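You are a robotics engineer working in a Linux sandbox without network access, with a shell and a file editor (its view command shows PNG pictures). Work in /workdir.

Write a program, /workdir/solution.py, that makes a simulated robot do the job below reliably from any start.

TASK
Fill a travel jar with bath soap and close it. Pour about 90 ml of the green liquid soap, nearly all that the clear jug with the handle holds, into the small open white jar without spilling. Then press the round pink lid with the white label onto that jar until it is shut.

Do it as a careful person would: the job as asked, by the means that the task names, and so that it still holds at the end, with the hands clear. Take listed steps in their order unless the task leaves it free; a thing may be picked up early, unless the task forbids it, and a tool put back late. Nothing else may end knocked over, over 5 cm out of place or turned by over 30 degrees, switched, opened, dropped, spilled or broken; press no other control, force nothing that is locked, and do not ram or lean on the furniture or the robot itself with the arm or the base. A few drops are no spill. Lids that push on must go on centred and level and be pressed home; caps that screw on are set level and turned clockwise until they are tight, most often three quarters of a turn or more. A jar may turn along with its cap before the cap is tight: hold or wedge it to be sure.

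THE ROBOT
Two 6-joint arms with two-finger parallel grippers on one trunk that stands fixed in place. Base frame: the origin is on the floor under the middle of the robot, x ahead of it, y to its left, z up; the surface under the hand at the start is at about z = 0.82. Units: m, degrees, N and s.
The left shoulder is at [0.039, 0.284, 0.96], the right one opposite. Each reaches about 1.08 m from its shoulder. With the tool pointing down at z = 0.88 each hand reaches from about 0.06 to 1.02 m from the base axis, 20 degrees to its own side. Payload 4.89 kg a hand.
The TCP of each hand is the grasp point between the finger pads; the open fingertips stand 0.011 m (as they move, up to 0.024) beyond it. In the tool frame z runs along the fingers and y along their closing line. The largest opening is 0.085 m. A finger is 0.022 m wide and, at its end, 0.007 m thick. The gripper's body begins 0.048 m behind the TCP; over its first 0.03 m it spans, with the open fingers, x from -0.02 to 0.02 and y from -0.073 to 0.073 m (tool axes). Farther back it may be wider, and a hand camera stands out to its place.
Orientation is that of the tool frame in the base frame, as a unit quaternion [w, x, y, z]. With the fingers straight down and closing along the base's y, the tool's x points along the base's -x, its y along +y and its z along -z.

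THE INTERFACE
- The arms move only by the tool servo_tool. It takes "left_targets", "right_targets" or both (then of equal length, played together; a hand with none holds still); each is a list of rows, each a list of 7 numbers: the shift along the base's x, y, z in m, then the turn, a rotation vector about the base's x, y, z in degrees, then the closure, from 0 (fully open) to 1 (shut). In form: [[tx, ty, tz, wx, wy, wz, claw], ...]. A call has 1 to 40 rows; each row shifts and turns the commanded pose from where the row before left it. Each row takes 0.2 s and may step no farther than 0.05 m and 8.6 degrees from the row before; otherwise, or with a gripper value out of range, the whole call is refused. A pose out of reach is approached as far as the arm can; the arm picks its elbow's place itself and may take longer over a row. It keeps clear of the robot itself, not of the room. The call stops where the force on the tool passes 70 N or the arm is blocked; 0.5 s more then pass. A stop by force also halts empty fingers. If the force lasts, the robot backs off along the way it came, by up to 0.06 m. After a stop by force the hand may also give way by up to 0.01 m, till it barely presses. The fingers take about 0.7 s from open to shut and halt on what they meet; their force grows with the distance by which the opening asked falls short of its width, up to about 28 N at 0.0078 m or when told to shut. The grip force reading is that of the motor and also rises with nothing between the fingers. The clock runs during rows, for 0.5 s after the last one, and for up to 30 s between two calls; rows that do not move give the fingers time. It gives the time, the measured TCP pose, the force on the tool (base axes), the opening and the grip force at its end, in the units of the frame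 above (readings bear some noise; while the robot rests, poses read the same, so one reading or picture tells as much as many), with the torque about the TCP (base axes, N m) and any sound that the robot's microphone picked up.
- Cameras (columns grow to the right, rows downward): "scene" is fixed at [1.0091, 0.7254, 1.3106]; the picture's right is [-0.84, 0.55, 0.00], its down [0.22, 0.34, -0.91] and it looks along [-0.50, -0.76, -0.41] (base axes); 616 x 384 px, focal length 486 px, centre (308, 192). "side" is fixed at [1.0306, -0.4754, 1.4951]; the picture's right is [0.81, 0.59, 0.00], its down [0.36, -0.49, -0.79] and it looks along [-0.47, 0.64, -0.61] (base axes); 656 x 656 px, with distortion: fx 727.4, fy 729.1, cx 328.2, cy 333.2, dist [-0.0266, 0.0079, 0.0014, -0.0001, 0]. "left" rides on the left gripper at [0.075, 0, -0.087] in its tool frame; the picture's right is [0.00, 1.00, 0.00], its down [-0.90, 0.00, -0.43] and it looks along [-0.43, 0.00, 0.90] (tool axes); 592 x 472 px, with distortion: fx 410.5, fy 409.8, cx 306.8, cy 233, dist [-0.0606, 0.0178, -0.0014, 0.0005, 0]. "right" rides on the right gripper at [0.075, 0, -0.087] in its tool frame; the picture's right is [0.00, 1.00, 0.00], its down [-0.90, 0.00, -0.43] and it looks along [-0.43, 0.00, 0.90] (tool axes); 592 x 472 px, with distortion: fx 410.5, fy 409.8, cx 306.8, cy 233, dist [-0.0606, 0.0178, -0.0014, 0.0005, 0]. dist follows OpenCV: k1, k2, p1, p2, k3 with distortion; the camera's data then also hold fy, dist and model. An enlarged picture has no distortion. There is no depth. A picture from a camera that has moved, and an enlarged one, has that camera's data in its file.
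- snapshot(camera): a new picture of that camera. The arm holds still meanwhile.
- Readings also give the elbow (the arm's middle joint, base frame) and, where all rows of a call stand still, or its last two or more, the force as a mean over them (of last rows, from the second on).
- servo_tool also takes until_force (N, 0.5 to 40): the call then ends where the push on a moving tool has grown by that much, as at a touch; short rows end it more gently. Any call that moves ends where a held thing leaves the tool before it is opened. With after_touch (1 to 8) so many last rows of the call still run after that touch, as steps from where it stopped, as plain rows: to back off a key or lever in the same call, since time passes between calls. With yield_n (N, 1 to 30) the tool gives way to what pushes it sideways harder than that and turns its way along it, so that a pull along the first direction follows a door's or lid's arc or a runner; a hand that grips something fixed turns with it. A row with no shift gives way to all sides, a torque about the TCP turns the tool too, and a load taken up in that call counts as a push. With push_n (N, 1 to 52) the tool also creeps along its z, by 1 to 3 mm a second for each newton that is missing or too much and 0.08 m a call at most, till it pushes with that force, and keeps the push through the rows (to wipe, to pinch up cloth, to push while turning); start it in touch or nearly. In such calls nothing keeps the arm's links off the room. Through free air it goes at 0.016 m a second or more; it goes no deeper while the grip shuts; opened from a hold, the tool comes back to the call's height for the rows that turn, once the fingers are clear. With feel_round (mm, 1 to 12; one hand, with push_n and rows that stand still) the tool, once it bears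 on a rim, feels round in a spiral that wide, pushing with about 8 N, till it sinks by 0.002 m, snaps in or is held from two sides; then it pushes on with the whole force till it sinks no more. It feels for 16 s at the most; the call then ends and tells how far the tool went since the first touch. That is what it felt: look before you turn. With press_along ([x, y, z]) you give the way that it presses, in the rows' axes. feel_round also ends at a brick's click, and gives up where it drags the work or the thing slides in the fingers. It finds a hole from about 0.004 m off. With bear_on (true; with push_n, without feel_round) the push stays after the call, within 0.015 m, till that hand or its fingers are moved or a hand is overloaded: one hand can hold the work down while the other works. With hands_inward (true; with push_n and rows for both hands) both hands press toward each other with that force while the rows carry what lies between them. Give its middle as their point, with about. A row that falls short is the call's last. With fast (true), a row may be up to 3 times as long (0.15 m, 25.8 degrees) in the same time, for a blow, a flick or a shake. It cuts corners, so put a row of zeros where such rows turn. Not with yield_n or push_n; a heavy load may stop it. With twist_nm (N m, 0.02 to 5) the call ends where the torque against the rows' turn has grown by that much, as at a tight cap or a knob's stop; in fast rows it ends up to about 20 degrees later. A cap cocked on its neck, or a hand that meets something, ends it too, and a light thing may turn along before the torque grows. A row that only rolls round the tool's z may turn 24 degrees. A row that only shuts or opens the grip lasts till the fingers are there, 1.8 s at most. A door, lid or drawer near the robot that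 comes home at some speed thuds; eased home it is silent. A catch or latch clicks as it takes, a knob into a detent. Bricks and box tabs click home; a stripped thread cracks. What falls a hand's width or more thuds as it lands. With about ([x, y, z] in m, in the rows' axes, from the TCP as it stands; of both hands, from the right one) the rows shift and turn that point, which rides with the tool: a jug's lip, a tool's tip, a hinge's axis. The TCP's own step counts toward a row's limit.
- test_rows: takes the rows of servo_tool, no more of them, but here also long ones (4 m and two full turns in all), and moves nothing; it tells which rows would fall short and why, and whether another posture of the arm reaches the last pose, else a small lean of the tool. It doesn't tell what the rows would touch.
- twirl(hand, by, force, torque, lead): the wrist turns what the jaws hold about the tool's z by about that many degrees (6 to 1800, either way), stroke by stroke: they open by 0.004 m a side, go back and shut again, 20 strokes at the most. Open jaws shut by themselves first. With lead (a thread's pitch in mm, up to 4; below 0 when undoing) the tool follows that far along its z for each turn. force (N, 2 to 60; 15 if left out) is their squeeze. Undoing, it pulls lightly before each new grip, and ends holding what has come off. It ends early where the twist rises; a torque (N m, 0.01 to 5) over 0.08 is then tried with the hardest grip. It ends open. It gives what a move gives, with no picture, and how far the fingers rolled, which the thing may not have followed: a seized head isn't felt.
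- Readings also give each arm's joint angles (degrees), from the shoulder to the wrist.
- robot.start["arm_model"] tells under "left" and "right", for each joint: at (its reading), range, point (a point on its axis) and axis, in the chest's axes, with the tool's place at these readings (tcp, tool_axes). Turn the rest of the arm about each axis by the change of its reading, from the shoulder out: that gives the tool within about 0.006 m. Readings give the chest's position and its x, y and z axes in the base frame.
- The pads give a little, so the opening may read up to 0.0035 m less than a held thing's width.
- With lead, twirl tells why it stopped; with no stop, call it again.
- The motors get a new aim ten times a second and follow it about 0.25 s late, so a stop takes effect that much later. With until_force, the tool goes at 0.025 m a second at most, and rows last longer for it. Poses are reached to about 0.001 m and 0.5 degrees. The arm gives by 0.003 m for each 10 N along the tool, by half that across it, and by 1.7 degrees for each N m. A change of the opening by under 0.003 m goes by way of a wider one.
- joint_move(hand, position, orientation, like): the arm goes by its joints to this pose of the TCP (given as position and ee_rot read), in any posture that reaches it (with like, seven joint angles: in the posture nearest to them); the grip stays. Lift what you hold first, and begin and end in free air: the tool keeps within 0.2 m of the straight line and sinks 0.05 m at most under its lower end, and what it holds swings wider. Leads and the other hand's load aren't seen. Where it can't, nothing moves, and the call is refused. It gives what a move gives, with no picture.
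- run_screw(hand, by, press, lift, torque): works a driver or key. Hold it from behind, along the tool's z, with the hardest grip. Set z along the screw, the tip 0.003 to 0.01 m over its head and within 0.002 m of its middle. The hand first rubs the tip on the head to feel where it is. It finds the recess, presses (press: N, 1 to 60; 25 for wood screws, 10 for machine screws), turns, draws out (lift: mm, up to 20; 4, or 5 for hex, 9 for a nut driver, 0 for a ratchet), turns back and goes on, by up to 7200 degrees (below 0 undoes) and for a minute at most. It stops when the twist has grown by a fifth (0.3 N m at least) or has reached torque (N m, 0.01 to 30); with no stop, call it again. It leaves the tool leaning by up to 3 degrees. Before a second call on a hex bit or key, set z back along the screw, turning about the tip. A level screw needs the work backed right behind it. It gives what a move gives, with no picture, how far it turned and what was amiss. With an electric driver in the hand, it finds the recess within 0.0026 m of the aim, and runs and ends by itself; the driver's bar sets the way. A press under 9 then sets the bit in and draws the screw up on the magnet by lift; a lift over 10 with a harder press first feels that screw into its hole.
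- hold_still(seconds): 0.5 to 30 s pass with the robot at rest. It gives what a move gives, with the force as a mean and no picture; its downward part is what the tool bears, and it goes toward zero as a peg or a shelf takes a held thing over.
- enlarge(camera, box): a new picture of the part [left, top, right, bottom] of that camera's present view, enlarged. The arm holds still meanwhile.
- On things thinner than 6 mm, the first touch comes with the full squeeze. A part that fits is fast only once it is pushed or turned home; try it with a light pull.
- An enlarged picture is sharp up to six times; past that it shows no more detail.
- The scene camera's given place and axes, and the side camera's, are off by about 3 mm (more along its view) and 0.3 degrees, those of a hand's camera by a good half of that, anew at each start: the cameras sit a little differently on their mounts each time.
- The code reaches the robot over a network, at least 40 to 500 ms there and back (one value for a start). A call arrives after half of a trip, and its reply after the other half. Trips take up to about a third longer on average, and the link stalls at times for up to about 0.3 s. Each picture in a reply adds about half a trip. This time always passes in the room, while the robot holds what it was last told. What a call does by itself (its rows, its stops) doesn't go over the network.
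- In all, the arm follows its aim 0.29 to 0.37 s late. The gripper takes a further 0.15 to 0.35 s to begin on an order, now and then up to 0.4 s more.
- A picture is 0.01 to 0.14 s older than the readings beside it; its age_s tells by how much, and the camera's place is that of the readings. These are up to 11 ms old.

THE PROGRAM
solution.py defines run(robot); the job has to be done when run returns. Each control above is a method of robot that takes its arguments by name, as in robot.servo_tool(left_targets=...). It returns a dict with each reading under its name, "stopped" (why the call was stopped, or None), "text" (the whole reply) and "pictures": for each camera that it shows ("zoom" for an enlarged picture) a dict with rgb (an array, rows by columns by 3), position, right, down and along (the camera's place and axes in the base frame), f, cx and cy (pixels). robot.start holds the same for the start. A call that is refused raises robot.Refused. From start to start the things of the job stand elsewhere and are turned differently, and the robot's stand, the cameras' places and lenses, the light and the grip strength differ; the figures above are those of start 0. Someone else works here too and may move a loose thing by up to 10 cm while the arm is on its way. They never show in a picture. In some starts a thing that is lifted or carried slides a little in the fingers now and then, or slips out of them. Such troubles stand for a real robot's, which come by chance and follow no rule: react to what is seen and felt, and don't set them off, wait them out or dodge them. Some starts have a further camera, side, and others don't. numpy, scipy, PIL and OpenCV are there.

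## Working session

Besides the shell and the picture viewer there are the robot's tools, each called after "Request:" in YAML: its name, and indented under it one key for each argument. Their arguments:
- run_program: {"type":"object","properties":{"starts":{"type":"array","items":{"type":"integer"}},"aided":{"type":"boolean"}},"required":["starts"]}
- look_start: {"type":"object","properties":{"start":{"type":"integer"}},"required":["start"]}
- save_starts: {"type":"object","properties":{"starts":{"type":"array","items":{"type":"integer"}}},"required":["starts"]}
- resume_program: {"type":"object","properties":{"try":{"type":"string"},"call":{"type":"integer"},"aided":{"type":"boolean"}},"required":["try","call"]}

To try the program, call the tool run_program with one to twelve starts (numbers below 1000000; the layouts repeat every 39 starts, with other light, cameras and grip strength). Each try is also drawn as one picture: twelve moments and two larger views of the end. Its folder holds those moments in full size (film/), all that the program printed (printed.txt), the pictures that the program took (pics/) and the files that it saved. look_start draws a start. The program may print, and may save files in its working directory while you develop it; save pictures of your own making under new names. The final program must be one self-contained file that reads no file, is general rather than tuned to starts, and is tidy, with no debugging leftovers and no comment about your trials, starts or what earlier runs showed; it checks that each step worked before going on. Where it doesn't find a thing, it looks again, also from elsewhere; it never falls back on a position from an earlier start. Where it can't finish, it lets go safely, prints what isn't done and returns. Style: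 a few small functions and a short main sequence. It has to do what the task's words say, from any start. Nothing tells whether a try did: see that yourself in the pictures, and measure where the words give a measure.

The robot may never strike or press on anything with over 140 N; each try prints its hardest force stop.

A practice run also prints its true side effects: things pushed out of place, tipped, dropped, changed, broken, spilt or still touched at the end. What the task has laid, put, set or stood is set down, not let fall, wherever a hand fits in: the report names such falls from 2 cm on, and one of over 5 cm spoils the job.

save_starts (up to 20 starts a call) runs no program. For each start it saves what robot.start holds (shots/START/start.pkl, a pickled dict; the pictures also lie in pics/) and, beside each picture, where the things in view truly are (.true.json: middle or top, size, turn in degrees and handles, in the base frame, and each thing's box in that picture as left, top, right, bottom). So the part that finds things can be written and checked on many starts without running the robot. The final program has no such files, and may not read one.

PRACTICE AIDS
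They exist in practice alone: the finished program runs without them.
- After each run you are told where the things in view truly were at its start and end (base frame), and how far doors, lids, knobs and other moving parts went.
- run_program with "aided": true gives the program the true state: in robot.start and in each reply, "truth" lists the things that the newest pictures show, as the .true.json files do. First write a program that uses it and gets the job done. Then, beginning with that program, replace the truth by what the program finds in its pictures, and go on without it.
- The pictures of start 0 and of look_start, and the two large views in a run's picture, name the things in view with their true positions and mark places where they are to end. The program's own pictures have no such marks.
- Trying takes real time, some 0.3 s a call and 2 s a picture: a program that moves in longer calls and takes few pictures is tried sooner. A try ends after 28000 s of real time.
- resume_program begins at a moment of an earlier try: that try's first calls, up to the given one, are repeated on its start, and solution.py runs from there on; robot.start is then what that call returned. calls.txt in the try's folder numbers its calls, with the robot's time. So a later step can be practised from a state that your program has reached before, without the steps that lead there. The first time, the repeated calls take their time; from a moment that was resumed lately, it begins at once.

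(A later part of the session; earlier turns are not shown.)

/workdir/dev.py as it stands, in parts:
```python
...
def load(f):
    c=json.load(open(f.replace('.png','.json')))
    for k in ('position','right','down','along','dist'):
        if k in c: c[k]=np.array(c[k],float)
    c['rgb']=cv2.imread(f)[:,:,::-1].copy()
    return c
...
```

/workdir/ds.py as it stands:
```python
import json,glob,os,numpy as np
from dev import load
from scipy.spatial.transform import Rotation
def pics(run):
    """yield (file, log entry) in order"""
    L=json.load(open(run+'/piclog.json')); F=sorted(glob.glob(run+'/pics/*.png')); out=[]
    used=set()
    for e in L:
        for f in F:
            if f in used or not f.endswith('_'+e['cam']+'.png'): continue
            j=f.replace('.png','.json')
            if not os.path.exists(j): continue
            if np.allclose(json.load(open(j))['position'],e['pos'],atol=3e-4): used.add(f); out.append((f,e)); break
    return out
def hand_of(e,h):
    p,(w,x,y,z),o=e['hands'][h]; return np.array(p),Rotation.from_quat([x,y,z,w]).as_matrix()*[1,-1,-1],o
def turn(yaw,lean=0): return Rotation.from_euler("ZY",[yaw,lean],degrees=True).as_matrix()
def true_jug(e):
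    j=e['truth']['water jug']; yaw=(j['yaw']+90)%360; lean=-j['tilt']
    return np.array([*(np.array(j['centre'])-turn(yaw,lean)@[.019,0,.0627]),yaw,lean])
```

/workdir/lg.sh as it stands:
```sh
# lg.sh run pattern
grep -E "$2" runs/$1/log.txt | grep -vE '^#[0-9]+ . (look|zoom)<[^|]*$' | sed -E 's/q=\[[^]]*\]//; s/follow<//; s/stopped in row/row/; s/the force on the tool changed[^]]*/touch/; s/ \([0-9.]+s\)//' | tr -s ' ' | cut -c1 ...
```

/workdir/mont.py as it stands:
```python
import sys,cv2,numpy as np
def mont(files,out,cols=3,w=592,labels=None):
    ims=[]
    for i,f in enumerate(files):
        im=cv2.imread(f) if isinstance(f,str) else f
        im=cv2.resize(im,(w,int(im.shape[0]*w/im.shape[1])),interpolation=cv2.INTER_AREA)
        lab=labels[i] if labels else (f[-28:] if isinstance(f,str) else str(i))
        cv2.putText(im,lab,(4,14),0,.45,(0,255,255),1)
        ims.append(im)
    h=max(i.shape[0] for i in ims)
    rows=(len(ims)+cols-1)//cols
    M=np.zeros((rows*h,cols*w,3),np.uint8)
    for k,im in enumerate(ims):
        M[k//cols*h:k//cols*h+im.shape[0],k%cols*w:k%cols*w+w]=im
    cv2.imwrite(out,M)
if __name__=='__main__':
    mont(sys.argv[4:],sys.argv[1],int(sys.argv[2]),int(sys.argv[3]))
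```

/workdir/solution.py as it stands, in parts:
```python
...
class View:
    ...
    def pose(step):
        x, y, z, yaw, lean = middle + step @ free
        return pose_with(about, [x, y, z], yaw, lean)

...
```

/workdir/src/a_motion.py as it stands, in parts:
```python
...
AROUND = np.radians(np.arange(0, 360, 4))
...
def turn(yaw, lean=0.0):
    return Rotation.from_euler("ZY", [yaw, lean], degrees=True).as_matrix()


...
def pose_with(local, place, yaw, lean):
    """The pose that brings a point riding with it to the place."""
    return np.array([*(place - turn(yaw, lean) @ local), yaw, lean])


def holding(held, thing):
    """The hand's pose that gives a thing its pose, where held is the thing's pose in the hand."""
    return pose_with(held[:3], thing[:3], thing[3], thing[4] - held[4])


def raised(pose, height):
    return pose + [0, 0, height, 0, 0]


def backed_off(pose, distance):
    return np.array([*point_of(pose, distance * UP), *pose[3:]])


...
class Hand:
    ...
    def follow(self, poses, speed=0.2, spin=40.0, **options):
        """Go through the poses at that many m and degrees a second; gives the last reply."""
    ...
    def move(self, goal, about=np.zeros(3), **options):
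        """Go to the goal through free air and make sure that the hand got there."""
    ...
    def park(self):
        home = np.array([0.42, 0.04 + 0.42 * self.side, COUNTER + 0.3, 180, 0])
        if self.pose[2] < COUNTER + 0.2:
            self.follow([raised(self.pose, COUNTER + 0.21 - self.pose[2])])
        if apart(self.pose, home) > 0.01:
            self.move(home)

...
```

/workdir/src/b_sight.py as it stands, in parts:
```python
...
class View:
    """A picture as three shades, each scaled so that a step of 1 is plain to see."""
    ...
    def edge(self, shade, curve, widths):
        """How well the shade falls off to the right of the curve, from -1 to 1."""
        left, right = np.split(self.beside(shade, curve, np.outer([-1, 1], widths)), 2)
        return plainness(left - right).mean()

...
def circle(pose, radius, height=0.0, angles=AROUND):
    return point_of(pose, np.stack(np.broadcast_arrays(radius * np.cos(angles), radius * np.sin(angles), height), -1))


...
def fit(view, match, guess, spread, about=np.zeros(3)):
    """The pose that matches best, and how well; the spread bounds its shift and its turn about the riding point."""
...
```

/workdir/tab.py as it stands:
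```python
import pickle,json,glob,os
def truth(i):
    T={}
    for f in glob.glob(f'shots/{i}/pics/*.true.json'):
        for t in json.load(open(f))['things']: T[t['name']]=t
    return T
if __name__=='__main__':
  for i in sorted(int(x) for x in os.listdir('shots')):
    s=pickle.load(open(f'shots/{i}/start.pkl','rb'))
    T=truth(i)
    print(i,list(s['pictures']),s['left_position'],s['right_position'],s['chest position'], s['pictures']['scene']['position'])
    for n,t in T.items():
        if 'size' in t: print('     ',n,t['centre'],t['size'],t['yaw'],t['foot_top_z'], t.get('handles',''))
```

```bash
cd /workdir && python mont.py pics/m1.png 3 440 runs/008_start8/pics/0{43,48,51}_left.png runs/008_start5/pics/0{27,30}_left.png runs/008_start0/pics/021_left.png; for r in runs/006*; do echo "== $r"; grep -oE '^#[0-9]+|t=[0-9.]+|in (left|right) \[[^]]*\] lean [-0-9.]+' $r/printed.txt | python3 -c "
import sys,re
last=None;out=[]
for l in sys.stdin:
    l=l.strip()
    if l[0]=='#': n=l
    elif l[0]=='t': t=l
    else:
        v=[float(x) for x in re.findall(r'-?[0-9]+\.?[0-9]*',l)]
        if last is None or abs(v[0]-last[0])+abs(v[2]-last[2])>4: out.append(f'{n} {t} ({v[0]:.0f},{v[2]:.0f},{v[3]:.0f})'); last=v
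print('; '.join(out[:9]))
"; done
```

```text
== runs/006_start0
#17 t=25.7 (-55,-42,15); #47 t=70.1 (-53,-45,-20); #52 t=77.0 (-46,-50,15); #61 t=94.9 (1,-16,-0)
== runs/006_start1
#15 t=28.5 (-43,-54,30); #20 t=43.5 (-25,-73,-25); #53 t=114.1 (-27,-79,-5); #55 t=118.2 (-45,-68,31); #57 t=121.5 (-50,-62,30); #69 t=147.3 (1,-17,0)
== runs/006_start10
#18 t=29.6 (-43,-52,30); #85 t=128.3 (1,-16,0); #93 t=139.7 (-4,-43,0); #93 t=139.7 (1,-16,0); #95 t=141.4 (-3,-42,0)
== runs/006_start15

== runs/006_start17
#17 t=28.8 (-43,-55,30); #20 t=40.9 (-42,-58,-24); #54 t=101.4 (-38,-59,30); #63 t=120.5 (0,-16,0)
== runs/006_start2
#15 t=28.0 (-41,-58,30); #62 t=107.3 (-1,-16,-0); #70 t=120.9 (-1,-39,1); #70 t=120.9 (-1,-16,1); #71 t=120.9 (-1,-39,1); #71 t=120.9 (-1,-16,1)
== runs/006_start22
#15 t=18.4 (-43,-52,30); #87 t=113.9 (2,-16,0)
== runs/006_start3
#15 t=26.8 (-42,-52,30); #67 t=133.3 (-0,-16,0); #75 t=147.5 (2,-44,-0); #75 t=147.5 (1,-16,-0); #77 t=150.0 (2,-44,-0); #77 t=150.0 (3,-20,-0)
== runs/006_start5
#15 t=19.6 (-43,-53,30); #17 t=21.6 (-25,-72,30); #53 t=75.6 (-22,-76,-5); #55 t=78.5 (-39,-62,31); #58 t=81.6 (-35,-65,30); #69 t=98.3 (-0,-16,0); #75 t=107.7 (-1,-40,0); #75 t=107.7 (-1,-17,0)
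== runs/006_start7
#16 t=21.5 (-43,-53,30); #21 t=31.1 (-40,-61,-26); #27 t=38.6 (-42,-64,-42); #46 t=68.3 (-33,-75,-5); #48 t=71.3 (-45,-68,31); #50 t=73.5 (-50,-62,30); #62 t=90.8 (-1,-14,-0)
```

View /workdir/pics/m1.png

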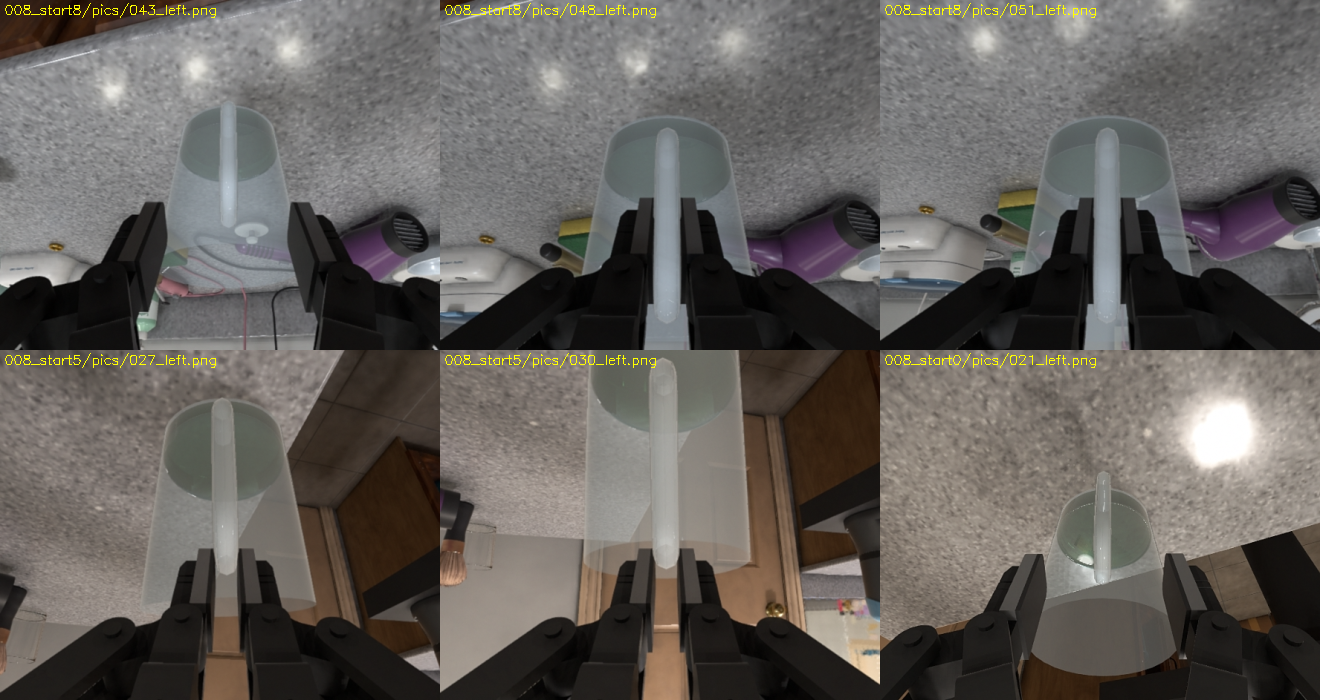

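```bash
cd /workdir && cat > t15.py <<'E'
from t5 import *
best=[]
for r in ('runs/008_start21','runs/008_start10'):
    P=[(f,e) for f,e in pics(r) if 'pour' in e['tag']]
    best.append(P[len(P)//2][0])
print(best)
P=[(f,e) for r in ('runs/008_start5','runs/008_start23','runs/008_start10') for f,e in pics(r)[:9] if e['cam']=='zoom']
print([p[0] for p in P])
from mont import mont
mont([best[0]]+[p[0] for p in P if int(p[0][-12:-9])>4][:2],'pics/m1.png',3,440)
E
python t15.py
```

```text
['runs/008_start21/pics/047_zoom.png', 'runs/008_start10/pics/048_zoom.png']
['runs/008_start5/pics/004_zoom.png', 'runs/008_start5/pics/010_zoom.png', 'runs/008_start23/pics/004_zoom.png', 'runs/008_start23/pics/009_zoom.png', 'runs/008_start23/pics/010_zoom.png', 'runs/008_start10/pics/004_zoom.png', 'runs/008_start10/pics/005_zoom.png', 'runs/008_start10/pics/011_zoom.png']
```

View /workdir/pics/m1.png

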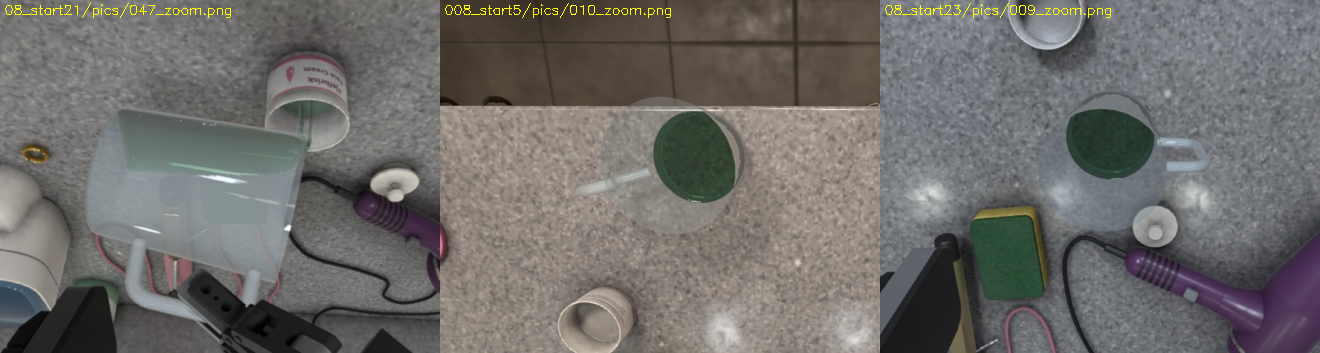

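```bash
cd /workdir && cat > x1.py <<'E'
import numpy as np
from scipy.spatial.transform import Rotation as R
MODE='@MODE@'
L=open('log.txt','w')
def log(*a): print(*a,file=L,flush=True)
def E(s,*a): return R.from_euler(s,a if len(a)>1 else a[0],degrees=True).as_matrix()
class H:
    def __init__(s,rb,n): s.rb,s.n,s.c,s.T=rb,n,0.,{}; s.read(rb.start)
    def read(s,r):
        for t in r.get('truth') or []: s.T[t['name']]=t
        if s.n+'_ee_rot' in r:
            w,x,y,z=r[s.n+'_ee_rot']; s.A=R.from_quat([x,y,z,w]).as_matrix()*[1,-1,-1]; s.p=np.array(r[s.n+'_position']); s.w=r[s.n+'_gripper_width']; s.r=r
        return r
    def go(s,p,A,v=.15,w=35,**k):
        d=p-s.p; t=R.from_matrix(A@s.A.T).as_rotvec(degrees=True); n=1+int(5*max(np.linalg.norm(d)/v,np.linalg.norm(t)/w))
        rows=[[*(d/n).tolist(),*(t/n).tolist(),s.c]]*n
        for i in range(0,n,40): r=s.read(s.rb.servo_tool(**{s.n+'_targets':rows[i:i+40]},**k))
        return r
    def grip(s,c): s.c=c; s.read(s.rb.servo_tool(**{s.n+'_targets':[[0,0,0,0,0,0,c]]*2}))
    def jug(s):
        j=s.T['water jug']; yaw=j['yaw']+90
        return np.array(j['centre'])-E('Z',yaw)@[.019,0,.0627],yaw,j['tilt']
    def note(s,tag):
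        j=s.T['water jug']; ex=[l[:70] for l in s.r['text'].split('\n') if not l.startswith(('left_','right_','chest','time_s','left joints','right joints'))]
        log(tag,s.r['time_s'],((np.array(j['centre'])-s.p)@s.A*1e3).round(0).tolist(),'tilt',j['tilt'],'yaw',j['yaw'],'z',j['centre'][2],'w',s.w,'f',s.r[s.n+'_finger_force'],ex or '')
def run(rb):
    h=H(rb,'left'); o=H(rb,'right'); o.go(np.array([.42,-.38,1.12]),E('Z',180))
    for grasp in range(6):
        h.go(np.array([*h.p[:2],1.1]),h.A); h.read(rb.snapshot(camera='scene'))
        J,yaw,tilt=h.jug()
        if tilt>5 or J[2]<.8: log('fallen'); return
        Z=E('Z',yaw)
        if MODE=='pinch': A=Z@E('Y',30); p=J+Z@[.077,0,.092]; h.c=.4; A2=A; up=.012
        else:
            s=min((1,-1),key=lambda s:np.cos(np.radians(yaw+s*90)))
            # wrist towards yaw+s*80, camera on top
            b=yaw+s*80+180; A=E('Z',b)@E('Y',-65); A2=E('Z',b)@E('Y',-90); p=J+Z@[.0855,0,.078]; h.c=.7; up=.1
            h.go(h.p,E('Z',270))
        if MODE=='pinch' and grasp==0: h.go(h.p,E('Z',180+((yaw%360)-180)/2))
        h.go(p+A[:,2]*.08+[0,0,.1],A); h.go(p+A[:,2]*.08,A); h.go(p+A[:,2]*.05,A); h.go(p,A,v=.025,until_force=6); h.note('at')
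        h.grip(1.); h.read(rb.snapshot(camera='scene')); h.read(rb.snapshot(camera='left')); h.note('grip')
        h.go(p+[0,0,min(up,.05)],A,v=.1); h.note('lift')
        h.go(p+[0,0,up],A2,v=.1); h.note('lift')
        for k in range(80):
            if h.r['time_s']>260: break
            h.go(p+[.03,.12*(k%2)-.02,up],A2,v=.1); h.note('carry')
            if h.w<.004 or (MODE=='pinch' and h.T['water jug']['foot_top_z'][0]<.8215): break
        h.read(rb.snapshot(camera='scene')); h.read(rb.snapshot(camera='left'))
        h.go(p+[0,0,min(up,.05)],A,v=.1); h.go(p,A,v=.02,until_force=4); h.grip(.4 if MODE=='pinch' else .7); h.go(h.p+A[:,2]*.08,A); h.note('down')
        if h.r['time_s']>260: break
E
cp solution.py old/sol_008.py; sed 's/@MODE@/hook/' x1.py > solution.py
```

```text
(no output)
```

Request:
run_program:
  starts: [5,23,1]
  aided: true

```text
start 5: the program ran to its end; ended at 120 s after 116 calls; force stops 0; side effects: none; picture: runs/009_start5/film.png
truly, at the start (base frame, m): water jug middle [0.623, 0.114, 0.883], turned -165.0 degrees; face cream jar middle [0.788, 0.013, 0.845], turned 2.0 degrees; lid middle [0.7, -0.18, 0.825], turned 0.0 degrees
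truly, at the end (base frame, m): water jug middle [0.623, 0.114, 0.883], turned -165.0 degrees; face cream jar middle [0.788, 0.013, 0.845], turned 2.0 degrees; hand towel middle [0.33, -0.666, 1.06], its own corners [[0.519, -0.655, 0.871], [0.143, -0.661, 0.874], [0.145, -0.685, 0.902], [0.504, -0.682, 0.905]], 5% lying open; lid middle [0.7, -0.18, 0.825], turned 0.0 degrees; sponge middle [0.9, 0.06, 0.836]; sink stopper middle [0.87, 0.215, 0.835], turned 0.0 degrees; gold ring middle [0.89, -0.13, 0.823], turned 0.0 degrees; hair dryer switch middle [0.933, 0.252, 0.865], slid to -0.0 (shut 0.0, open 0.012); curling iron clamp middle [1.004, 0.0, 0.869], turned to -0.0 degrees (shut 0.0, open 18.0)
truly, parts that move: hair dryer switch slides from 0 (shut) to 12 (open) mm: -0 at the start, -0 to -0 on the way, -0 at the end; curling iron clamp turns from 0 (shut) to 18 (open) degrees: -0 at the start, -0 to -0 on the way, -0 at the end

start 23: the program ran to its end; ended at 139 s after 101 calls; force stops 0; side effects: jug is still touched; picture: runs/009_start23/film.png
truly, at the start (base frame, m): water jug middle [0.72, 0.24, 0.883], turned 0.0 degrees; face cream jar middle [0.6, 0.168, 0.845], turned 154.0 degrees; lid middle [0.65, -0.13, 0.825], turned 0.0 degrees
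truly, at the end (base frame, m): water jug middle [0.639, 0.28, 1.054], turned -2.0 degrees; face cream jar middle [0.6, 0.168, 0.845], turned 154.0 degrees; hand towel middle [0.28, -0.616, 1.06], its own corners [[0.469, -0.605, 0.871], [0.093, -0.611, 0.874], [0.095, -0.635, 0.902], [0.454, -0.632, 0.905]], 5% lying open; sink stopper middle [0.82, 0.265, 0.835], turned 0.0 degrees; hair dryer switch middle [0.883, 0.302, 0.865], slid to -0.0 (shut 0.0, open 0.012); hair dryer middle [0.863, 0.362, 0.859], turned 150.0 degrees; powder brush middle [0.84, 0.55, 0.89], turned 0.0 degrees; sponge middle [0.85, 0.11, 0.836]
truly, parts that move: hair dryer switch slides from 0 (shut) to 12 (open) mm: -0 at the start, -0 to -0 on the way, -0 at the end; makeup drawer slides from 0 (shut) to 370 (open) mm: 0 at the start, 0 to 0 on the way, 0 at the end; curling iron clamp turns from 0 (shut) to 18 (open) degrees: -0 at the start, -0 to -0 on the way, -0 at the end; washcloth drawer slides from 0 (shut) to 370 (open) mm: -0 at the start, -0 to -0 on the way, -0 at the end; curling iron switch slides from 0 (shut) to 12 (open) mm: 0 at the start, 0 to 0 on the way, 0 at the end; makeup mirror light key slides from 0 (shut) to 2 (open) mm: -0 at the start, -0 to -0 on the way, -0 at the end

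start 1: the program ran to its end; ended at 155 s after 101 calls; force stops 0; side effects: jug tipped; jug is still touched; picture: runs/009_start1/film.png
truly, at the start (base frame, m): water jug middle [0.624, 0.231, 0.883], turned -19.0 degrees; face cream jar middle [0.744, -0.05, 0.845], turned 90.0 degrees; lid middle [0.7, -0.18, 0.825], turned 0.0 degrees; sink stopper middle [0.87, 0.215, 0.835], turned 0.0 degrees
truly, at the end (base frame, m): water jug middle [0.589, 0.294, 1.04], turned 4.0 degrees; face cream jar middle [0.744, -0.05, 0.845], turned 90.0 degrees; hand towel middle [0.33, -0.666, 1.06], its own corners [[0.519, -0.655, 0.871], [0.143, -0.661, 0.874], [0.145, -0.685, 0.902], [0.504, -0.682, 0.905]], 5% lying open; powder brush middle [0.89, 0.5, 0.89], turned 0.0 degrees; sink stopper middle [0.87, 0.215, 0.835], turned 0.0 degrees; hair dryer switch middle [0.933, 0.252, 0.865], slid to -0.0 (shut 0.0, open 0.012); hair dryer middle [0.913, 0.312, 0.859], turned 150.0 degrees
truly, parts that move: hair dryer switch slides from 0 (shut) to 12 (open) mm: -0 at the start, -0 to -0 on the way, -0 at the end; makeup drawer slides from 0 (shut) to 370 (open) mm: 0 at the start, 0 to 0 on the way, 0 at the end
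```

```bash
cd /workdir && for s in 5 23 1; do echo == $s; head -8 runs/009_start$s/log.txt | cut -c1-190; wc -l < runs/009_start$s/log.txt; done; python mont.py pics/m1.png 3 440 runs/009_start23/film/*0[1-3]*.png $(ls runs/009_start23/pics/*_left.png | sed -n 2,3p) $(ls runs/009_start5/pics/*_left.png | sed -n 2p); ls runs/009_start23/film
```

```text
== 5
at 12.7 [-70.0, -20.0, -167.0] tilt 0 yaw -165.0 z 0.883 w 0.0249 f 0.0 ['left hand out of reach, approached as far as the arm can: row 2 (row 2']
grip 14.3 [-70.0, -20.0, -167.0] tilt 0 yaw -165.0 z 0.883 w 0.0002 f 16.5 
lift 15.4 [-71.0, -20.0, -164.0] tilt 0 yaw -165.0 z 0.883 w 0.0002 f 16.4 ['left hand out of reach, approached as far as the arm can: row 1 (row 1']
lift 16.3 [-77.0, -22.0, -159.0] tilt 0 yaw -165.0 z 0.883 w 0.0002 f 16.1 ['left hand out of reach, approached as far as the arm can: row 1 (row 1']
carry 17.2 [-82.0, -24.0, -153.0] tilt 0 yaw -165.0 z 0.883 w 0.0002 f 16.5 ['left hand out of reach, approached as far as the arm can: row 1 (row 1']
down 23.0 [-84.0, -25.0, -140.0] tilt 0 yaw -165.0 z 0.883 w 0.0262 f 0.0 ['left hand out of reach, approached as far as the arm can: row 1 (row 1']
at 33.1 [-104.0, 13.0, -151.0] tilt 0 yaw -165.0 z 0.883 w 0.0262 f 0.1 ['left hand out of reach, approached as far as the arm can: row 2 (row 2']
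grip 34.7 [-104.0, 14.0, -151.0] tilt 0 yaw -165.0 z 0.883 w 0.0001 f 18.4 
36
== 23
at 16.3 [-10.0, -65.0, -18.0] tilt 0 yaw 0.0 z 0.883 w 0.0251 f 0.1 
grip 18.0 [-13.0, -62.0, -18.0] tilt 1 yaw -1.0 z 0.883 w 0.0099 f 39.9 
lift 19.7 [-14.0, -61.0, -18.0] tilt 5 yaw -1.0 z 0.923 w 0.0096 f 39.8 
lift 21.2 [-14.0, -61.0, -18.0] tilt 19 yaw -2.0 z 0.967 w 0.0096 f 40.0 ['left hand out of reach, approached as far as the arm can: row 4 (row 4']
carry 22.4 [-14.0, -61.0, -18.0] tilt 22 yaw -2.0 z 0.973 w 0.0096 f 39.1 ['left hand out of reach, approached as far as the arm can: row 2 (row 2']
carry 24.1 [-17.0, -61.0, -14.0] tilt 23 yaw -6.0 z 0.975 w 0.0096 f 39.8 ['left hand out of reach, approached as far as the arm can: row 5 (row 5']
carry 25.4 [-17.0, -61.0, -15.0] tilt 23 yaw -6.0 z 0.977 w 0.0096 f 39.9 ['left hand out of reach, approached as far as the arm can: row 3 (row 3']
carry 26.8 [-20.0, -62.0, -10.0] tilt 22 yaw -10.0 z 0.974 w 0.0096 f 39.5 ['left hand out of reach, approached as far as the arm can: row 3 (row 3']
86
== 1
at 19.6 [-9.0, -66.0, -17.0] tilt 0 yaw -19.0 z 0.883 w 0.0255 f 0.2 
grip 21.6 [-11.0, -62.0, -17.0] tilt 1 yaw -20.0 z 0.883 w 0.0101 f 24.5 
lift 25.0 [-14.0, -61.0, -17.0] tilt 4 yaw -20.0 z 0.926 w 0.0095 f 24.6 
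lift 27.0 [-13.0, -61.0, -17.0] tilt 22 yaw -20.0 z 0.978 w 0.0095 f 24.7 ['left hand out of reach, approached as far as the arm can: row 4 (row 4']
carry 28.5 [-14.0, -61.0, -18.0] tilt 23 yaw -21.0 z 0.98 w 0.0095 f 24.6 ['left hand out of reach, approached as far as the arm can: row 2 (row 2']
carry 30.9 [-25.0, -61.0, -3.0] tilt 6 yaw -29.0 z 0.973 w 0.0095 f 24.9 
carry 32.3 [-25.0, -61.0, -3.0] tilt 6 yaw -29.0 z 0.973 w 0.0095 f 24.7 ['left hand out of reach, approached as far as the arm can: row 1 (row 1']
carry 33.7 [-25.0, -61.0, -3.0] tilt 6 yaw -29.0 z 0.972 w 0.0095 f 25.3 
86
00_0s.png
01_11s.png
02_24s.png
03_35s.png
04_51s.png
05_62s.png
06_78s.png
07_89s.png
08_105s.png
09_119s.png
10_137s.png
11_139s.png
```

```bash
cd /workdir && cat > ev.py <<'E'
import sys,re
for f in sys.argv[1:]:
    last=None; out=[]
    for l in open(f'runs/{f}/log.txt'):
        m=re.match(r'(\w+) ([\d.]+) (\[.*?\]) tilt (\d+) yaw \S+ z (\S+) w (\S+)',l)
        if not m: out.append(l.strip()); continue
        v=eval(m[3])
        if m[1] in('at','down'): last=None; continue
        if last is None or sum(abs(a-b) for a,b in zip(v,last))>4: out.append(f'{m[1][0]}{float(m[2]):.0f}:{[int(a) for a in v]}'+('' if .008<float(m[6])<.0105 else ' w'+m[6])); last=v
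    print(f,'; '.join(out))
E
python ev.py 009_start23 009_start1
```

```text
009_start23 g18:[-13, -62, -18]; c24:[-17, -61, -14]; c27:[-20, -62, -10]; c65:[-24, -61, -6]; c69:[-25, -61, 0]; c97:[-26, -60, 6] w0.0073; fallen
009_start1 g22:[-11, -62, -17]; c28:[-14, -61, -18]; c31:[-25, -61, -3]; fallen
```

View /workdir/pics/m1.png

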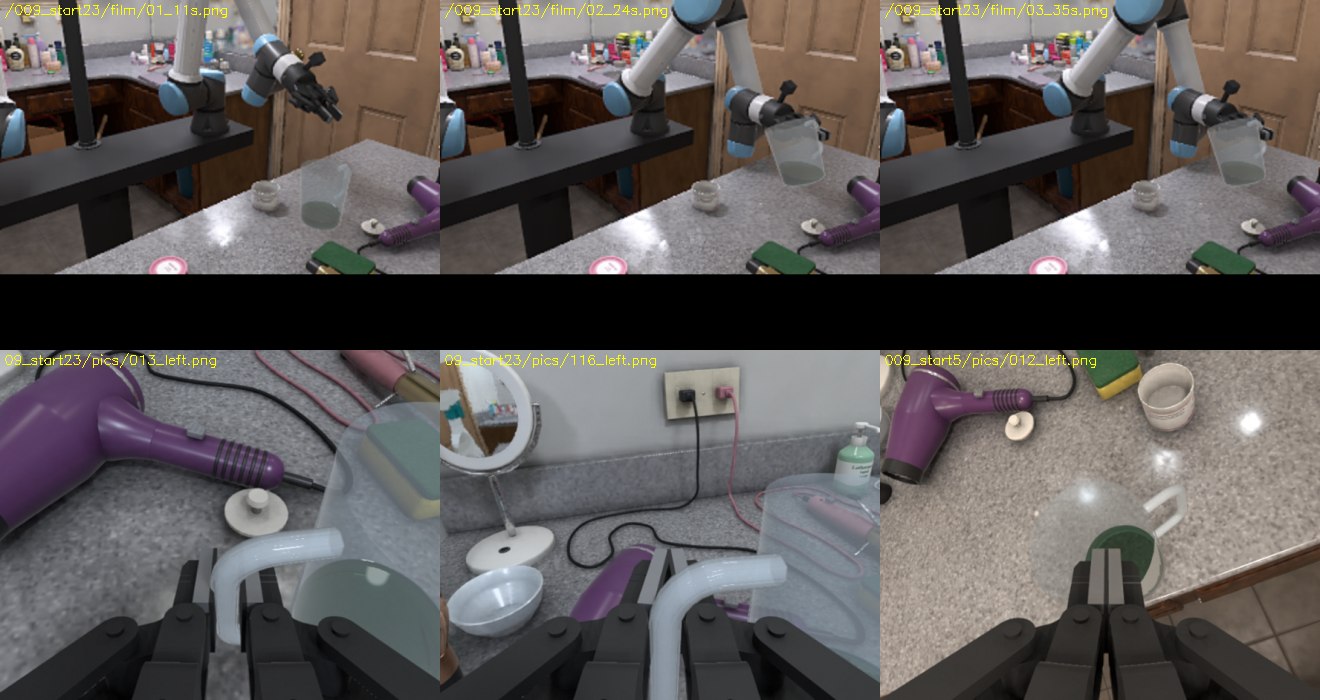

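```bash
cd /workdir && cat > x2.py <<'E'

L=open('log.txt','w')
def log(*a): print(*a,file=L,flush=True)
T={}
_read=Hand.read
def read(s,r):
    for t in r.get('truth') or []: T[t['name']]=t
    s.r=r; return _read(s,r)
Hand.read=read
def snap(rb,c):
    for t in rb.snapshot(camera=c).get('truth') or []: T[t['name']]=t
def note(s,tag):
    j=T['water jug']; ex=[l[:70] for l in s.r['text'].split('\n') if not l.startswith(('left_','right_','chest','time_s','left joints','right joints'))]
    log(tag,s.r['time_s'],((np.array(j['centre'])-s.pose[:3])@s.axes*1e3).round(0).tolist(),'tilt',j['tilt'],'yaw',j['yaw'],'z',j['centre'][2],'w',s.opening,'f',s.r[s.name+'_finger_force'],ex or '')
def run(rb):
    h,o=Hand(rb,'left'),Hand(rb,'right'); o.park()
    while h.r['time_s']<240:
        h.park(); snap(rb,'scene'); j=T['water jug']; yaw=j['yaw']+90
        if j['tilt']>5 or j['centre'][2]<.8: log('fallen'); return
        jug=np.array([*(np.array(j['centre'])-turn(yaw)@[.019,0,.0627]),yaw,0])
        g=holding(pose_with(np.array(GRIP),np.zeros(3),0,-SLANT),jug); h.closure=.4
        h.move(raised(backed_off(g,.07),.05)); h.move(backed_off(g,.07)); h.follow([g],speed=.025,until_force=6); note(h,'at')
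        h.grip(1.); snap(rb,'left'); note(h,'grip')
        for k in range(200):
            h.follow([g+[.03*(k>0),.1*(k%2),.015,0,0]],speed=.1); note(h,'carry')
            if h.r['time_s']>240 or T['water jug']['centre'][2]<.887 or T['water jug']['tilt']>12: break
        snap(rb,'left'); h.follow([raised(h.pose,-.015)],speed=.02,until_force=3); h.grip(.4); h.move(backed_off(h.pose,.08)); note(h,'down')
E
(cat src/a_motion.py; echo "GRIP,SLANT=[.077,0,.092],30"; cat x2.py) > solution.py
```

```text
(no output)
```

Request:
run_program:
  starts: [5,23,8]
  aided: true

```text
start 5: the program ran to its end; ended at 245 s after 137 calls; force stops 0; side effects: none; picture: runs/010_start5/film.png
truly, at the start (base frame, m): water jug middle [0.623, 0.114, 0.883], turned -165.0 degrees; face cream jar middle [0.788, 0.013, 0.845], turned 2.0 degrees; lid middle [0.7, -0.18, 0.825], turned 0.0 degrees
truly, at the end (base frame, m): water jug middle [0.679, 0.186, 0.883], turned -174.0 degrees; face cream jar middle [0.788, 0.013, 0.845], turned 2.0 degrees; sponge middle [0.9, 0.06, 0.836]; sink stopper middle [0.87, 0.215, 0.835], turned 0.0 degrees; hand towel middle [0.33, -0.666, 1.06], its own corners [[0.519, -0.655, 0.871], [0.143, -0.661, 0.874], [0.145, -0.685, 0.902], [0.504, -0.682, 0.905]], 5% lying open; lid middle [0.7, -0.18, 0.825], turned 0.0 degrees; curling iron clamp middle [1.004, 0.0, 0.869], turned to -0.0 degrees (shut 0.0, open 18.0); gold ring middle [0.89, -0.13, 0.823], turned 0.0 degrees; hair dryer middle [0.913, 0.312, 0.859], turned 150.0 degrees; curling iron middle [1.025, 0.0, 0.843], turned -180.0 degrees; powder brush middle [0.89, 0.5, 0.89], turned 0.0 degrees
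truly, parts that move: curling iron clamp turns from 0 (shut) to 18 (open) degrees: -0 at the start, -0 to -0 on the way, -0 at the end; hair dryer switch slides from 0 (shut) to 12 (open) mm: -0 at the start, -0 to -0 on the way, -0 at the end; jewelry cleaner start key slides from 0 (shut) to 2 (open) mm: -0 at the start, -0 to -0 on the way, -0 at the end; makeup drawer slides from 0 (shut) to 370 (open) mm: 0 at the start, 0 to 0 on the way, 0 at the end; jewelry cleaner lid turns from 0 (shut) to 105 (open) degrees: -0 at the start, -0 to -0 on the way, -0 at the end; hair drawer slides from 0 (shut) to 370 (open) mm: 0 at the start, 0 to 0 on the way, 0 at the end

start 23: the program ran to its end; ended at 246 s after 136 calls; force stops 0; side effects: none; picture: runs/010_start23/film.png
truly, at the start (base frame, m): water jug middle [0.72, 0.24, 0.883], turned 0.0 degrees; face cream jar middle [0.6, 0.168, 0.845], turned 154.0 degrees; lid middle [0.65, -0.13, 0.825], turned 0.0 degrees
truly, at the end (base frame, m): water jug middle [0.759, 0.352, 0.883], turned -8.0 degrees; face cream jar middle [0.6, 0.168, 0.845], turned 154.0 degrees; powder brush middle [0.84, 0.55, 0.89], turned 0.0 degrees; hair dryer middle [0.863, 0.362, 0.859], turned 150.0 degrees; hair dryer switch middle [0.883, 0.302, 0.865], slid to -0.0 (shut 0.0, open 0.012); sink stopper middle [0.821, 0.266, 0.835], turned -3.0 degrees; hand towel middle [0.28, -0.616, 1.06], its own corners [[0.469, -0.605, 0.871], [0.093, -0.611, 0.874], [0.095, -0.635, 0.902], [0.454, -0.632, 0.905]], 5% lying open; sponge middle [0.85, 0.11, 0.836]; hair dryer cord middle [1.105, 0.324, 0.844]; lid middle [0.65, -0.13, 0.825], turned 0.0 degrees
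truly, parts that move: hair dryer switch slides from 0 (shut) to 12 (open) mm: -0 at the start, -0 to -0 on the way, -0 at the end; makeup drawer slides from 0 (shut) to 370 (open) mm: 0 at the start, 0 to 0 on the way, 0 at the end; curling iron clamp turns from 0 (shut) to 18 (open) degrees: -0 at the start, -0 to -0 on the way, -0 at the end

start 8: the program ran to its end; ended at 246 s after 144 calls; force stops 0; side effects: none; picture: runs/010_start8/film.png
truly, at the start (base frame, m): water jug middle [0.714, 0.28, 0.883], turned 77.0 degrees; face cream jar middle [0.873, -0.228, 0.845], turned 73.0 degrees; hand towel middle [0.38, -0.616, 1.06], its own corners [[0.569, -0.605, 0.871], [0.193, -0.611, 0.874], [0.195, -0.635, 0.902], [0.554, -0.632, 0.905]], 5% lying open; sink stopper middle [0.92, 0.265, 0.835], turned 0.0 degrees; lid middle [0.75, -0.13, 0.825], turned 0.0 degrees; sponge middle [0.95, 0.11, 0.836]
truly, at the end (base frame, m): water jug middle [0.771, 0.482, 0.883], turned 81.0 degrees; face cream jar middle [0.873, -0.228, 0.845], turned 73.0 degrees; hand towel middle [0.38, -0.616, 1.06], its own corners [[0.569, -0.605, 0.871], [0.193, -0.611, 0.874], [0.195, -0.635, 0.902], [0.554, -0.632, 0.905]], 5% lying open; powder brush middle [0.94, 0.55, 0.89], turned 0.0 degrees; tumbler middle [0.95, 0.67, 0.866], turned 0.0 degrees; hair dryer middle [0.963, 0.362, 0.859], turned 150.0 degrees; sink stopper middle [0.92, 0.265, 0.835], turned 0.0 degrees; hair dryer switch middle [0.983, 0.302, 0.865], slid to -0.0 (shut 0.0, open 0.012); mixing dish middle [1.065, 0.55, 0.843], turned 0.0 degrees
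truly, parts that move: hair dryer switch slides from 0 (shut) to 12 (open) mm: -0 at the start, -0 to -0 on the way, -0 at the end; makeup drawer slides from 0 (shut) to 370 (open) mm: 0 at the start, 0 to 0 on the way, 0 at the end; curling iron clamp turns from 0 (shut) to 18 (open) degrees: -0 at the start, -0 to -0 on the way, -0 at the end
```

```bash
cd /workdir && python ev.py 010_start5 010_start23 010_start8; for s in 5 23 8; do grep -c carry runs/010_start$s/log.txt; grep -m1 grip runs/010_start$s/log.txt; grep -E "left the|thud" runs/010_start$s/log.txt | cut -c1-150; done
```

```text
010_start5 g15:[-34, -1, -53]; c18:[-31, 0, -57]; c21:[-24, 0, -58]; c25:[-21, -1, -59]; g68:[-37, 0, -55]; c84:[-33, 0, -58]; c88:[-30, -1, -59]; c108:[-25, -2, -57]; c115:[-28, -1, -56]; c121:[-23, 0, -56]; c122:[-25, -2, -55]; c135:[-22, 1, -53]
010_start23 g15:[-35, 0, -54]; c26:[-32, 1, -57]; c33:[-27, 0, -59]; c69:[-21, 0, -57]; c106:[-23, 0, -54] w0.0105
010_start8 g13:[-35, 2, -53]; c18:[-28, 1, -58]; c29:[-24, -2, -58]; c83:[-22, 1, -59]; c85:[-24, -2, -58]; c113:[-22, 2, -59]; c115:[-23, -1, -58]; g132:[-36, 0, -54]; c133:[-22, -1, -64]; g151:[-36, -1, -53]; c174:[-30, 0, -56]; c190:[-23, -2, -59]; c196:[-24, 1, -58]; c208:[-22, -1, -59]; g227:[-35, 0, -53]; c238:[-32, 0, -55]
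113
grip 15.2 [-34.0, -1.0, -53.0] tilt 0 yaw -165.0 z 0.883 w 0.0097 f 21.5 
124
grip 14.8 [-35.0, -0.0, -54.0] tilt 0 yaw 0.0 z 0.883 w 0.0096 f 40.0 
96
grip 13.4 [-35.0, 2.0, -53.0] tilt 0 yaw 76.0 z 0.883 w 0.0094 f 20.9 
```

```bash
cd /workdir && cat > t15.py <<'E'
from t5 import *
from mont import mont
F=[]
for r in (23,2,5):
    P=[f for f,e in pics(f'runs/008_start{r}') if e['tag'].startswith('look<close_in')]; F.append(P[-1])
P=[f for f,e in pics('runs/008_start5') if e['tag'].startswith('zoom<pour')]; F+=[P[4]]
F+=['runs/008_start7/pics/112_right.png','runs/008_start15/pics/'+[f for f,e in pics('runs/008_start15') if 'take_jug' in e['tag']][0][-12:]]
mont(F,'pics/m1.png',3,440)
E
python t15.py; for s in 2 5 10 21; do echo == $s; sh lg.sh 008_start$s 'fit (jar|label)|seat_lid|press_lid' 190 | tail -11 | grep -v -E 'move<press|grip<press'; done
```

```text
== 2
 fit jar_match [ 0.8867 -0.2642 0.82 0. 0. ] q=0.96
 fit jar_match [ 0.8867 -0.2641 0.8202 120.2539 0. ] q=0.41
 fit label_match [ 0.0006 0.0013 -0.018 0. 1.0281] q=0.80
#92 r move<seat_lid t=170.1 p=[0.8885, -0.2634, 0.9044] w=0.072 F=[-0.1, -0.3, -1.1] | lid ([0.887, -0.262, 0.893], -60.0, 0)
#93 r move<seat_lid t=171.3 p=[0.8883, -0.2644, 0.8938] w=0.072 F=[0.6, 0.0, 0.1] | lid ([0.887, -0.263, 0.883], -60.0, 0)
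#94 r seat_lid<shut_jar t=176.9 p=[0.8893, -0.2648, 0.8796] w=0.072 F=[-0.1, -0.3, 1.3] ['heard: snap', 'row 23 (right hand): touch] | lid ([0.888, -0.263, 0.868], -59.0, 0)
#98 r press_lid<shut_jar t=188.0 p=[0.8867, -0.2643, 0.8968] w=0.0 F=[-1.0, -0.2, 3.6] ['row 23 (right hand): touch] | jar ([0.889, -0.263, 0.845], -89.0, 0) | lid ([0.889, -0.263, 0.868], -
 fit label_match [ 0.8884 -0.2648 0.818 120.2539 0.134 ] q=0.72
== 5
 fit jar_match [ 0.7876 0.012 0.8196 119.9987 0. ] q=0.43
 fit label_match [ 0.0004 0.0006 -0.0182 0. 0.2249] q=0.76
#175 r move<seat_lid t=275.5 p=[0.7869, 0.011, 0.9011] w=0.072 F=[-0.3, -0.7, 0.0] | lid ([0.786, 0.013, 0.889], -60.0, 1)
#176 r move<seat_lid t=276.6 p=[0.7893, 0.012, 0.8938] w=0.072 F=[0.4, 0.3, 0.0] | lid ([0.788, 0.014, 0.882], -60.0, 1)
#177 r seat_lid<shut_jar t=281.9 p=[0.7895, 0.012, 0.8759] w=0.072 F=[-3.0, -1.6, 17.7] ['heard: snap'] | jar ([0.788, 0.014, 0.844], 2.0, 0) | lid ([0.788, 0.014, 0.868], -60.0, 0)
#182 r press_lid<shut_jar t=293.4 p=[0.7882, 0.0114, 0.8968] w=0.0002 F=[-0.8, -1.1, 2.8] ['row 22 (right hand): touch]
 fit label_match [ 0.7888 0.0127 0.8193 119.9987 -0.2266] q=0.72
== 10
 fit jar_match [ 0.7382 -0.015 0.82 0. 0. ] q=0.52
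 fit jar_match [ 0.7388 -0.0151 0.8177 150.0933 0. ] q=0.42
 fit label_match [-0.0016 -0. -0.0203 0. 0.1532] q=0.75
#86 r move<seat_lid t=144.2 p=[0.7389, -0.0155, 0.9048] w=0.0721 F=[0.3, -0.5, -0.1] | lid ([0.739, -0.016, 0.894], -30.0, 0)
#87 r move<seat_lid t=145.3 p=[0.7386, -0.0135, 0.8944] w=0.0721 F=[1.2, -0.9, -0.2] | lid ([0.739, -0.014, 0.883], -30.0, 0)
#88 r seat_lid<shut_jar t=150.9 p=[0.7387, -0.0145, 0.8792] w=0.0721 F=[0.5, 0.7, 1.6] ['heard: snap', 'row 24 (right hand): touch] | jar ([0.739, -0.015, 0.845], -2.0, 0) | lid ([0.739, -0.
#92 r press_lid<shut_jar t=160.6 p=[0.7388, -0.0152, 0.8969] w=0.0 F=[0.1, -0.4, 2.5] ['row 21 (right hand): touch]
 fit label_match [ 0.7382 -0.0147 0.8155 150.0933 -0.3226] q=0.69
== 21
 fit jar_match [ 0.802 0.107 0.8196 -179.8854 0. ] q=0.46
 fit label_match [ 0.0007 -0.0012 -0.0191 0. 0.5963] q=0.78
#100 l move<seat_lid t=154.7 p=[0.8042, 0.1068, 0.9041] w=0.0717 F=[0.2, 0.8, 0.3] | lid ([0.801, 0.107, 0.893], -90.0, 1)
#101 l move<seat_lid t=155.9 p=[0.8029, 0.1057, 0.8943] w=0.0717 F=[0.3, -0.4, -0.4] | lid ([0.8, 0.106, 0.884], -90.0, 1)
#102 l seat_lid<shut_jar t=161.2 p=[0.8039, 0.1059, 0.8788] w=0.0717 F=[-0.4, 1.3, 21.2] ['heard: snap'] | jar ([0.801, 0.106, 0.844], -92.0, 0) | lid ([0.801, 0.106, 0.868], -90.0, 0)
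#107 l press_lid<shut_jar t=173.5 p=[0.8026, 0.1071, 0.8967] w=0.0001 F=[-1.4, 1.0, 3.3] ['row 22 (left hand): touch]
 fit label_match [ 0.8032 0.1072 0.8164 -179.8854 0.2164] q=0.70
```

View /workdir/pics/m1.png

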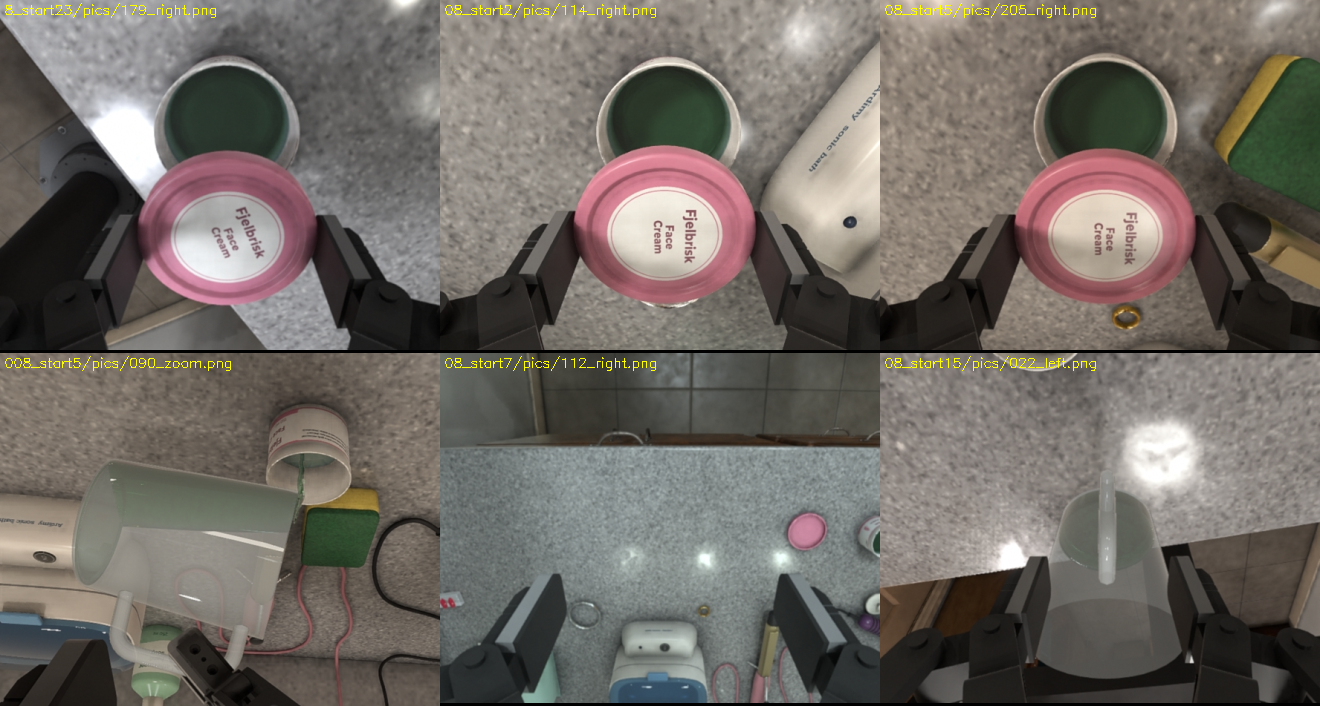

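```bash
cd /workdir && cat > t16.py <<'E'
from t5 import *
import glob
np.set_printoptions(precision=1,suppress=True)
def soap(r,h,w): return lambda v,p: -v.edge(3*v.pink,circle(p,r,h,AROUND),w)
def soapm(r,h,w):
    c={}
    def m(v,p):
        if id(v) not in c: c.clear(); c[id(v)]=-3*v.pink
        return v.edge(c[id(v)],circle(p,r,h),w)
    return m
for r in sorted(glob.glob('runs/00[678]*')):
    P=pics(r)
    if '006' in r:
        Q=[(f,e) for f,e in P if e['cam'] in('left','right') and abs(e['hands'][e['cam']][2]-.051)<.002][:1]
    else: Q=[(f,e) for f,e in P if 'take_jug' in e['tag']][:1]
    for f,e in Q:
        v=View(load(f)); J=true_jug(e); J[2]=.82; out=f'{r[5:]:12s}'
        p,q=fit(v,jug_match,J,[.015,.015,0,0,0]); out+=f' blue {(p-J)[:2]*1e3} {q:.2f}'
        for rad in (.0415,.043):
            m=soapm(rad,.021,[.001,.003]); p,q=fit(v,m,J,[.015,.015,0,0,0]); out+=f' | {(p-J)[:2]*1e3} {q:.2f}'
        out+=' off %.2f'%max(fit(v,m,J+[dx,dy,0,0,0],[.007,.007,0,0,0])[1] for dx,dy in((.03,0),(0,.03),(-.03,0)))
        print(out)
E
python t16.py
```

```text
006_start0   blue [-0.4  1.8] 0.25 | [-2.3  3.7] 0.28 | [-0.9  2.8] 0.31 off 0.09
006_start1   blue [-1.8 -4.3] 0.49 | [-2.9 -4.3] 0.23 | [-4.2 -3.6] 0.26 off 0.09
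006_start10  blue [-1.1  0.8] 0.37 | [-1.6  0.3] 0.18 | [-1.2 -0.1] 0.19 off 0.12
006_start17  blue [-0.6 -3.3] 0.35 | [-2.9 -5.3] 0.18 | [-0.9 -4.1] 0.22 off 0.08
006_start2   blue [ 2.9 -2.8] 0.52 | [ 4.  -3.2] 0.18 | [ 3.1 -2.7] 0.22 off 0.08
006_start22  blue [3.  2.8] 0.53 | [3.9 3.6] 0.16 | [-15.    3.6] 0.22 off 0.07
006_start3   blue [ 0.1 -0. ] 0.54 | [-0.5 -1.1] 0.23 | [-0.3 -0.4] 0.26 off 0.13
006_start5   blue [1.6 1.1] 0.70 | [0.6 1.8] 0.26 | [0.5 1.3] 0.29 off 0.10
006_start7   blue [ 2.4 -3. ] 0.50 | [ 3.  -4.5] 0.17 | [-14.2   3.6] 0.21 off 0.08
007_start1   blue [-2.3 -4. ] 0.37 | [-4.1 -3.6] 0.21 | [-3.3 -4.4] 0.26 off 0.08
007_start5   blue [1.9 0.8] 0.57 | [0.1 1. ] 0.24 | [0.9 0.9] 0.27 off 0.09
007_start8   blue [3.  0.8] 0.52 | [4.3 0.1] 0.16 | [2.9 0.9] 0.20 off 0.08
008_start0   blue [-0.4  2. ] 0.24 | [-2.8  3.5] 0.24 | [-1.   2.5] 0.28 off 0.10
008_start10  blue [0.1 1.6] 0.37 | [-0.2  1.9] 0.19 | [-0.  1.] 0.20 off 0.10
008_start15  blue [-15.    4.9] 0.08 | [-5.6 -1.2] 0.22 | [-4.6 -0.8] 0.26 off 0.08
008_start2   blue [ 2.5 -2.4] 0.53 | [ 4.4 -2.7] 0.18 | [ 3.5 -3.2] 0.21 off 0.08
008_start21  blue [6.3 6.8] 0.31 | [3.  6.9] 0.19 | [2.6 6.2] 0.22 off 0.09
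008_start23  blue [ 1.5 -3.8] 0.50 | [ 0.6 -5.3] 0.21 | [ 0.8 -4.5] 0.24 off 0.06
008_start5   blue [1.6 0.5] 0.57 | [0.8 1.1] 0.25 | [1.  0.7] 0.27 off 0.09
008_start7   blue [ 1.9 -3.4] 0.53 | [ 3.3 -3.2] 0.17 | [-13.9   2.8] 0.21 off 0.07
008_start8   blue [2.4 1.3] 0.52 | [4.4 1.3] 0.15 | [2.9 0.2] 0.20 off 0.08
```

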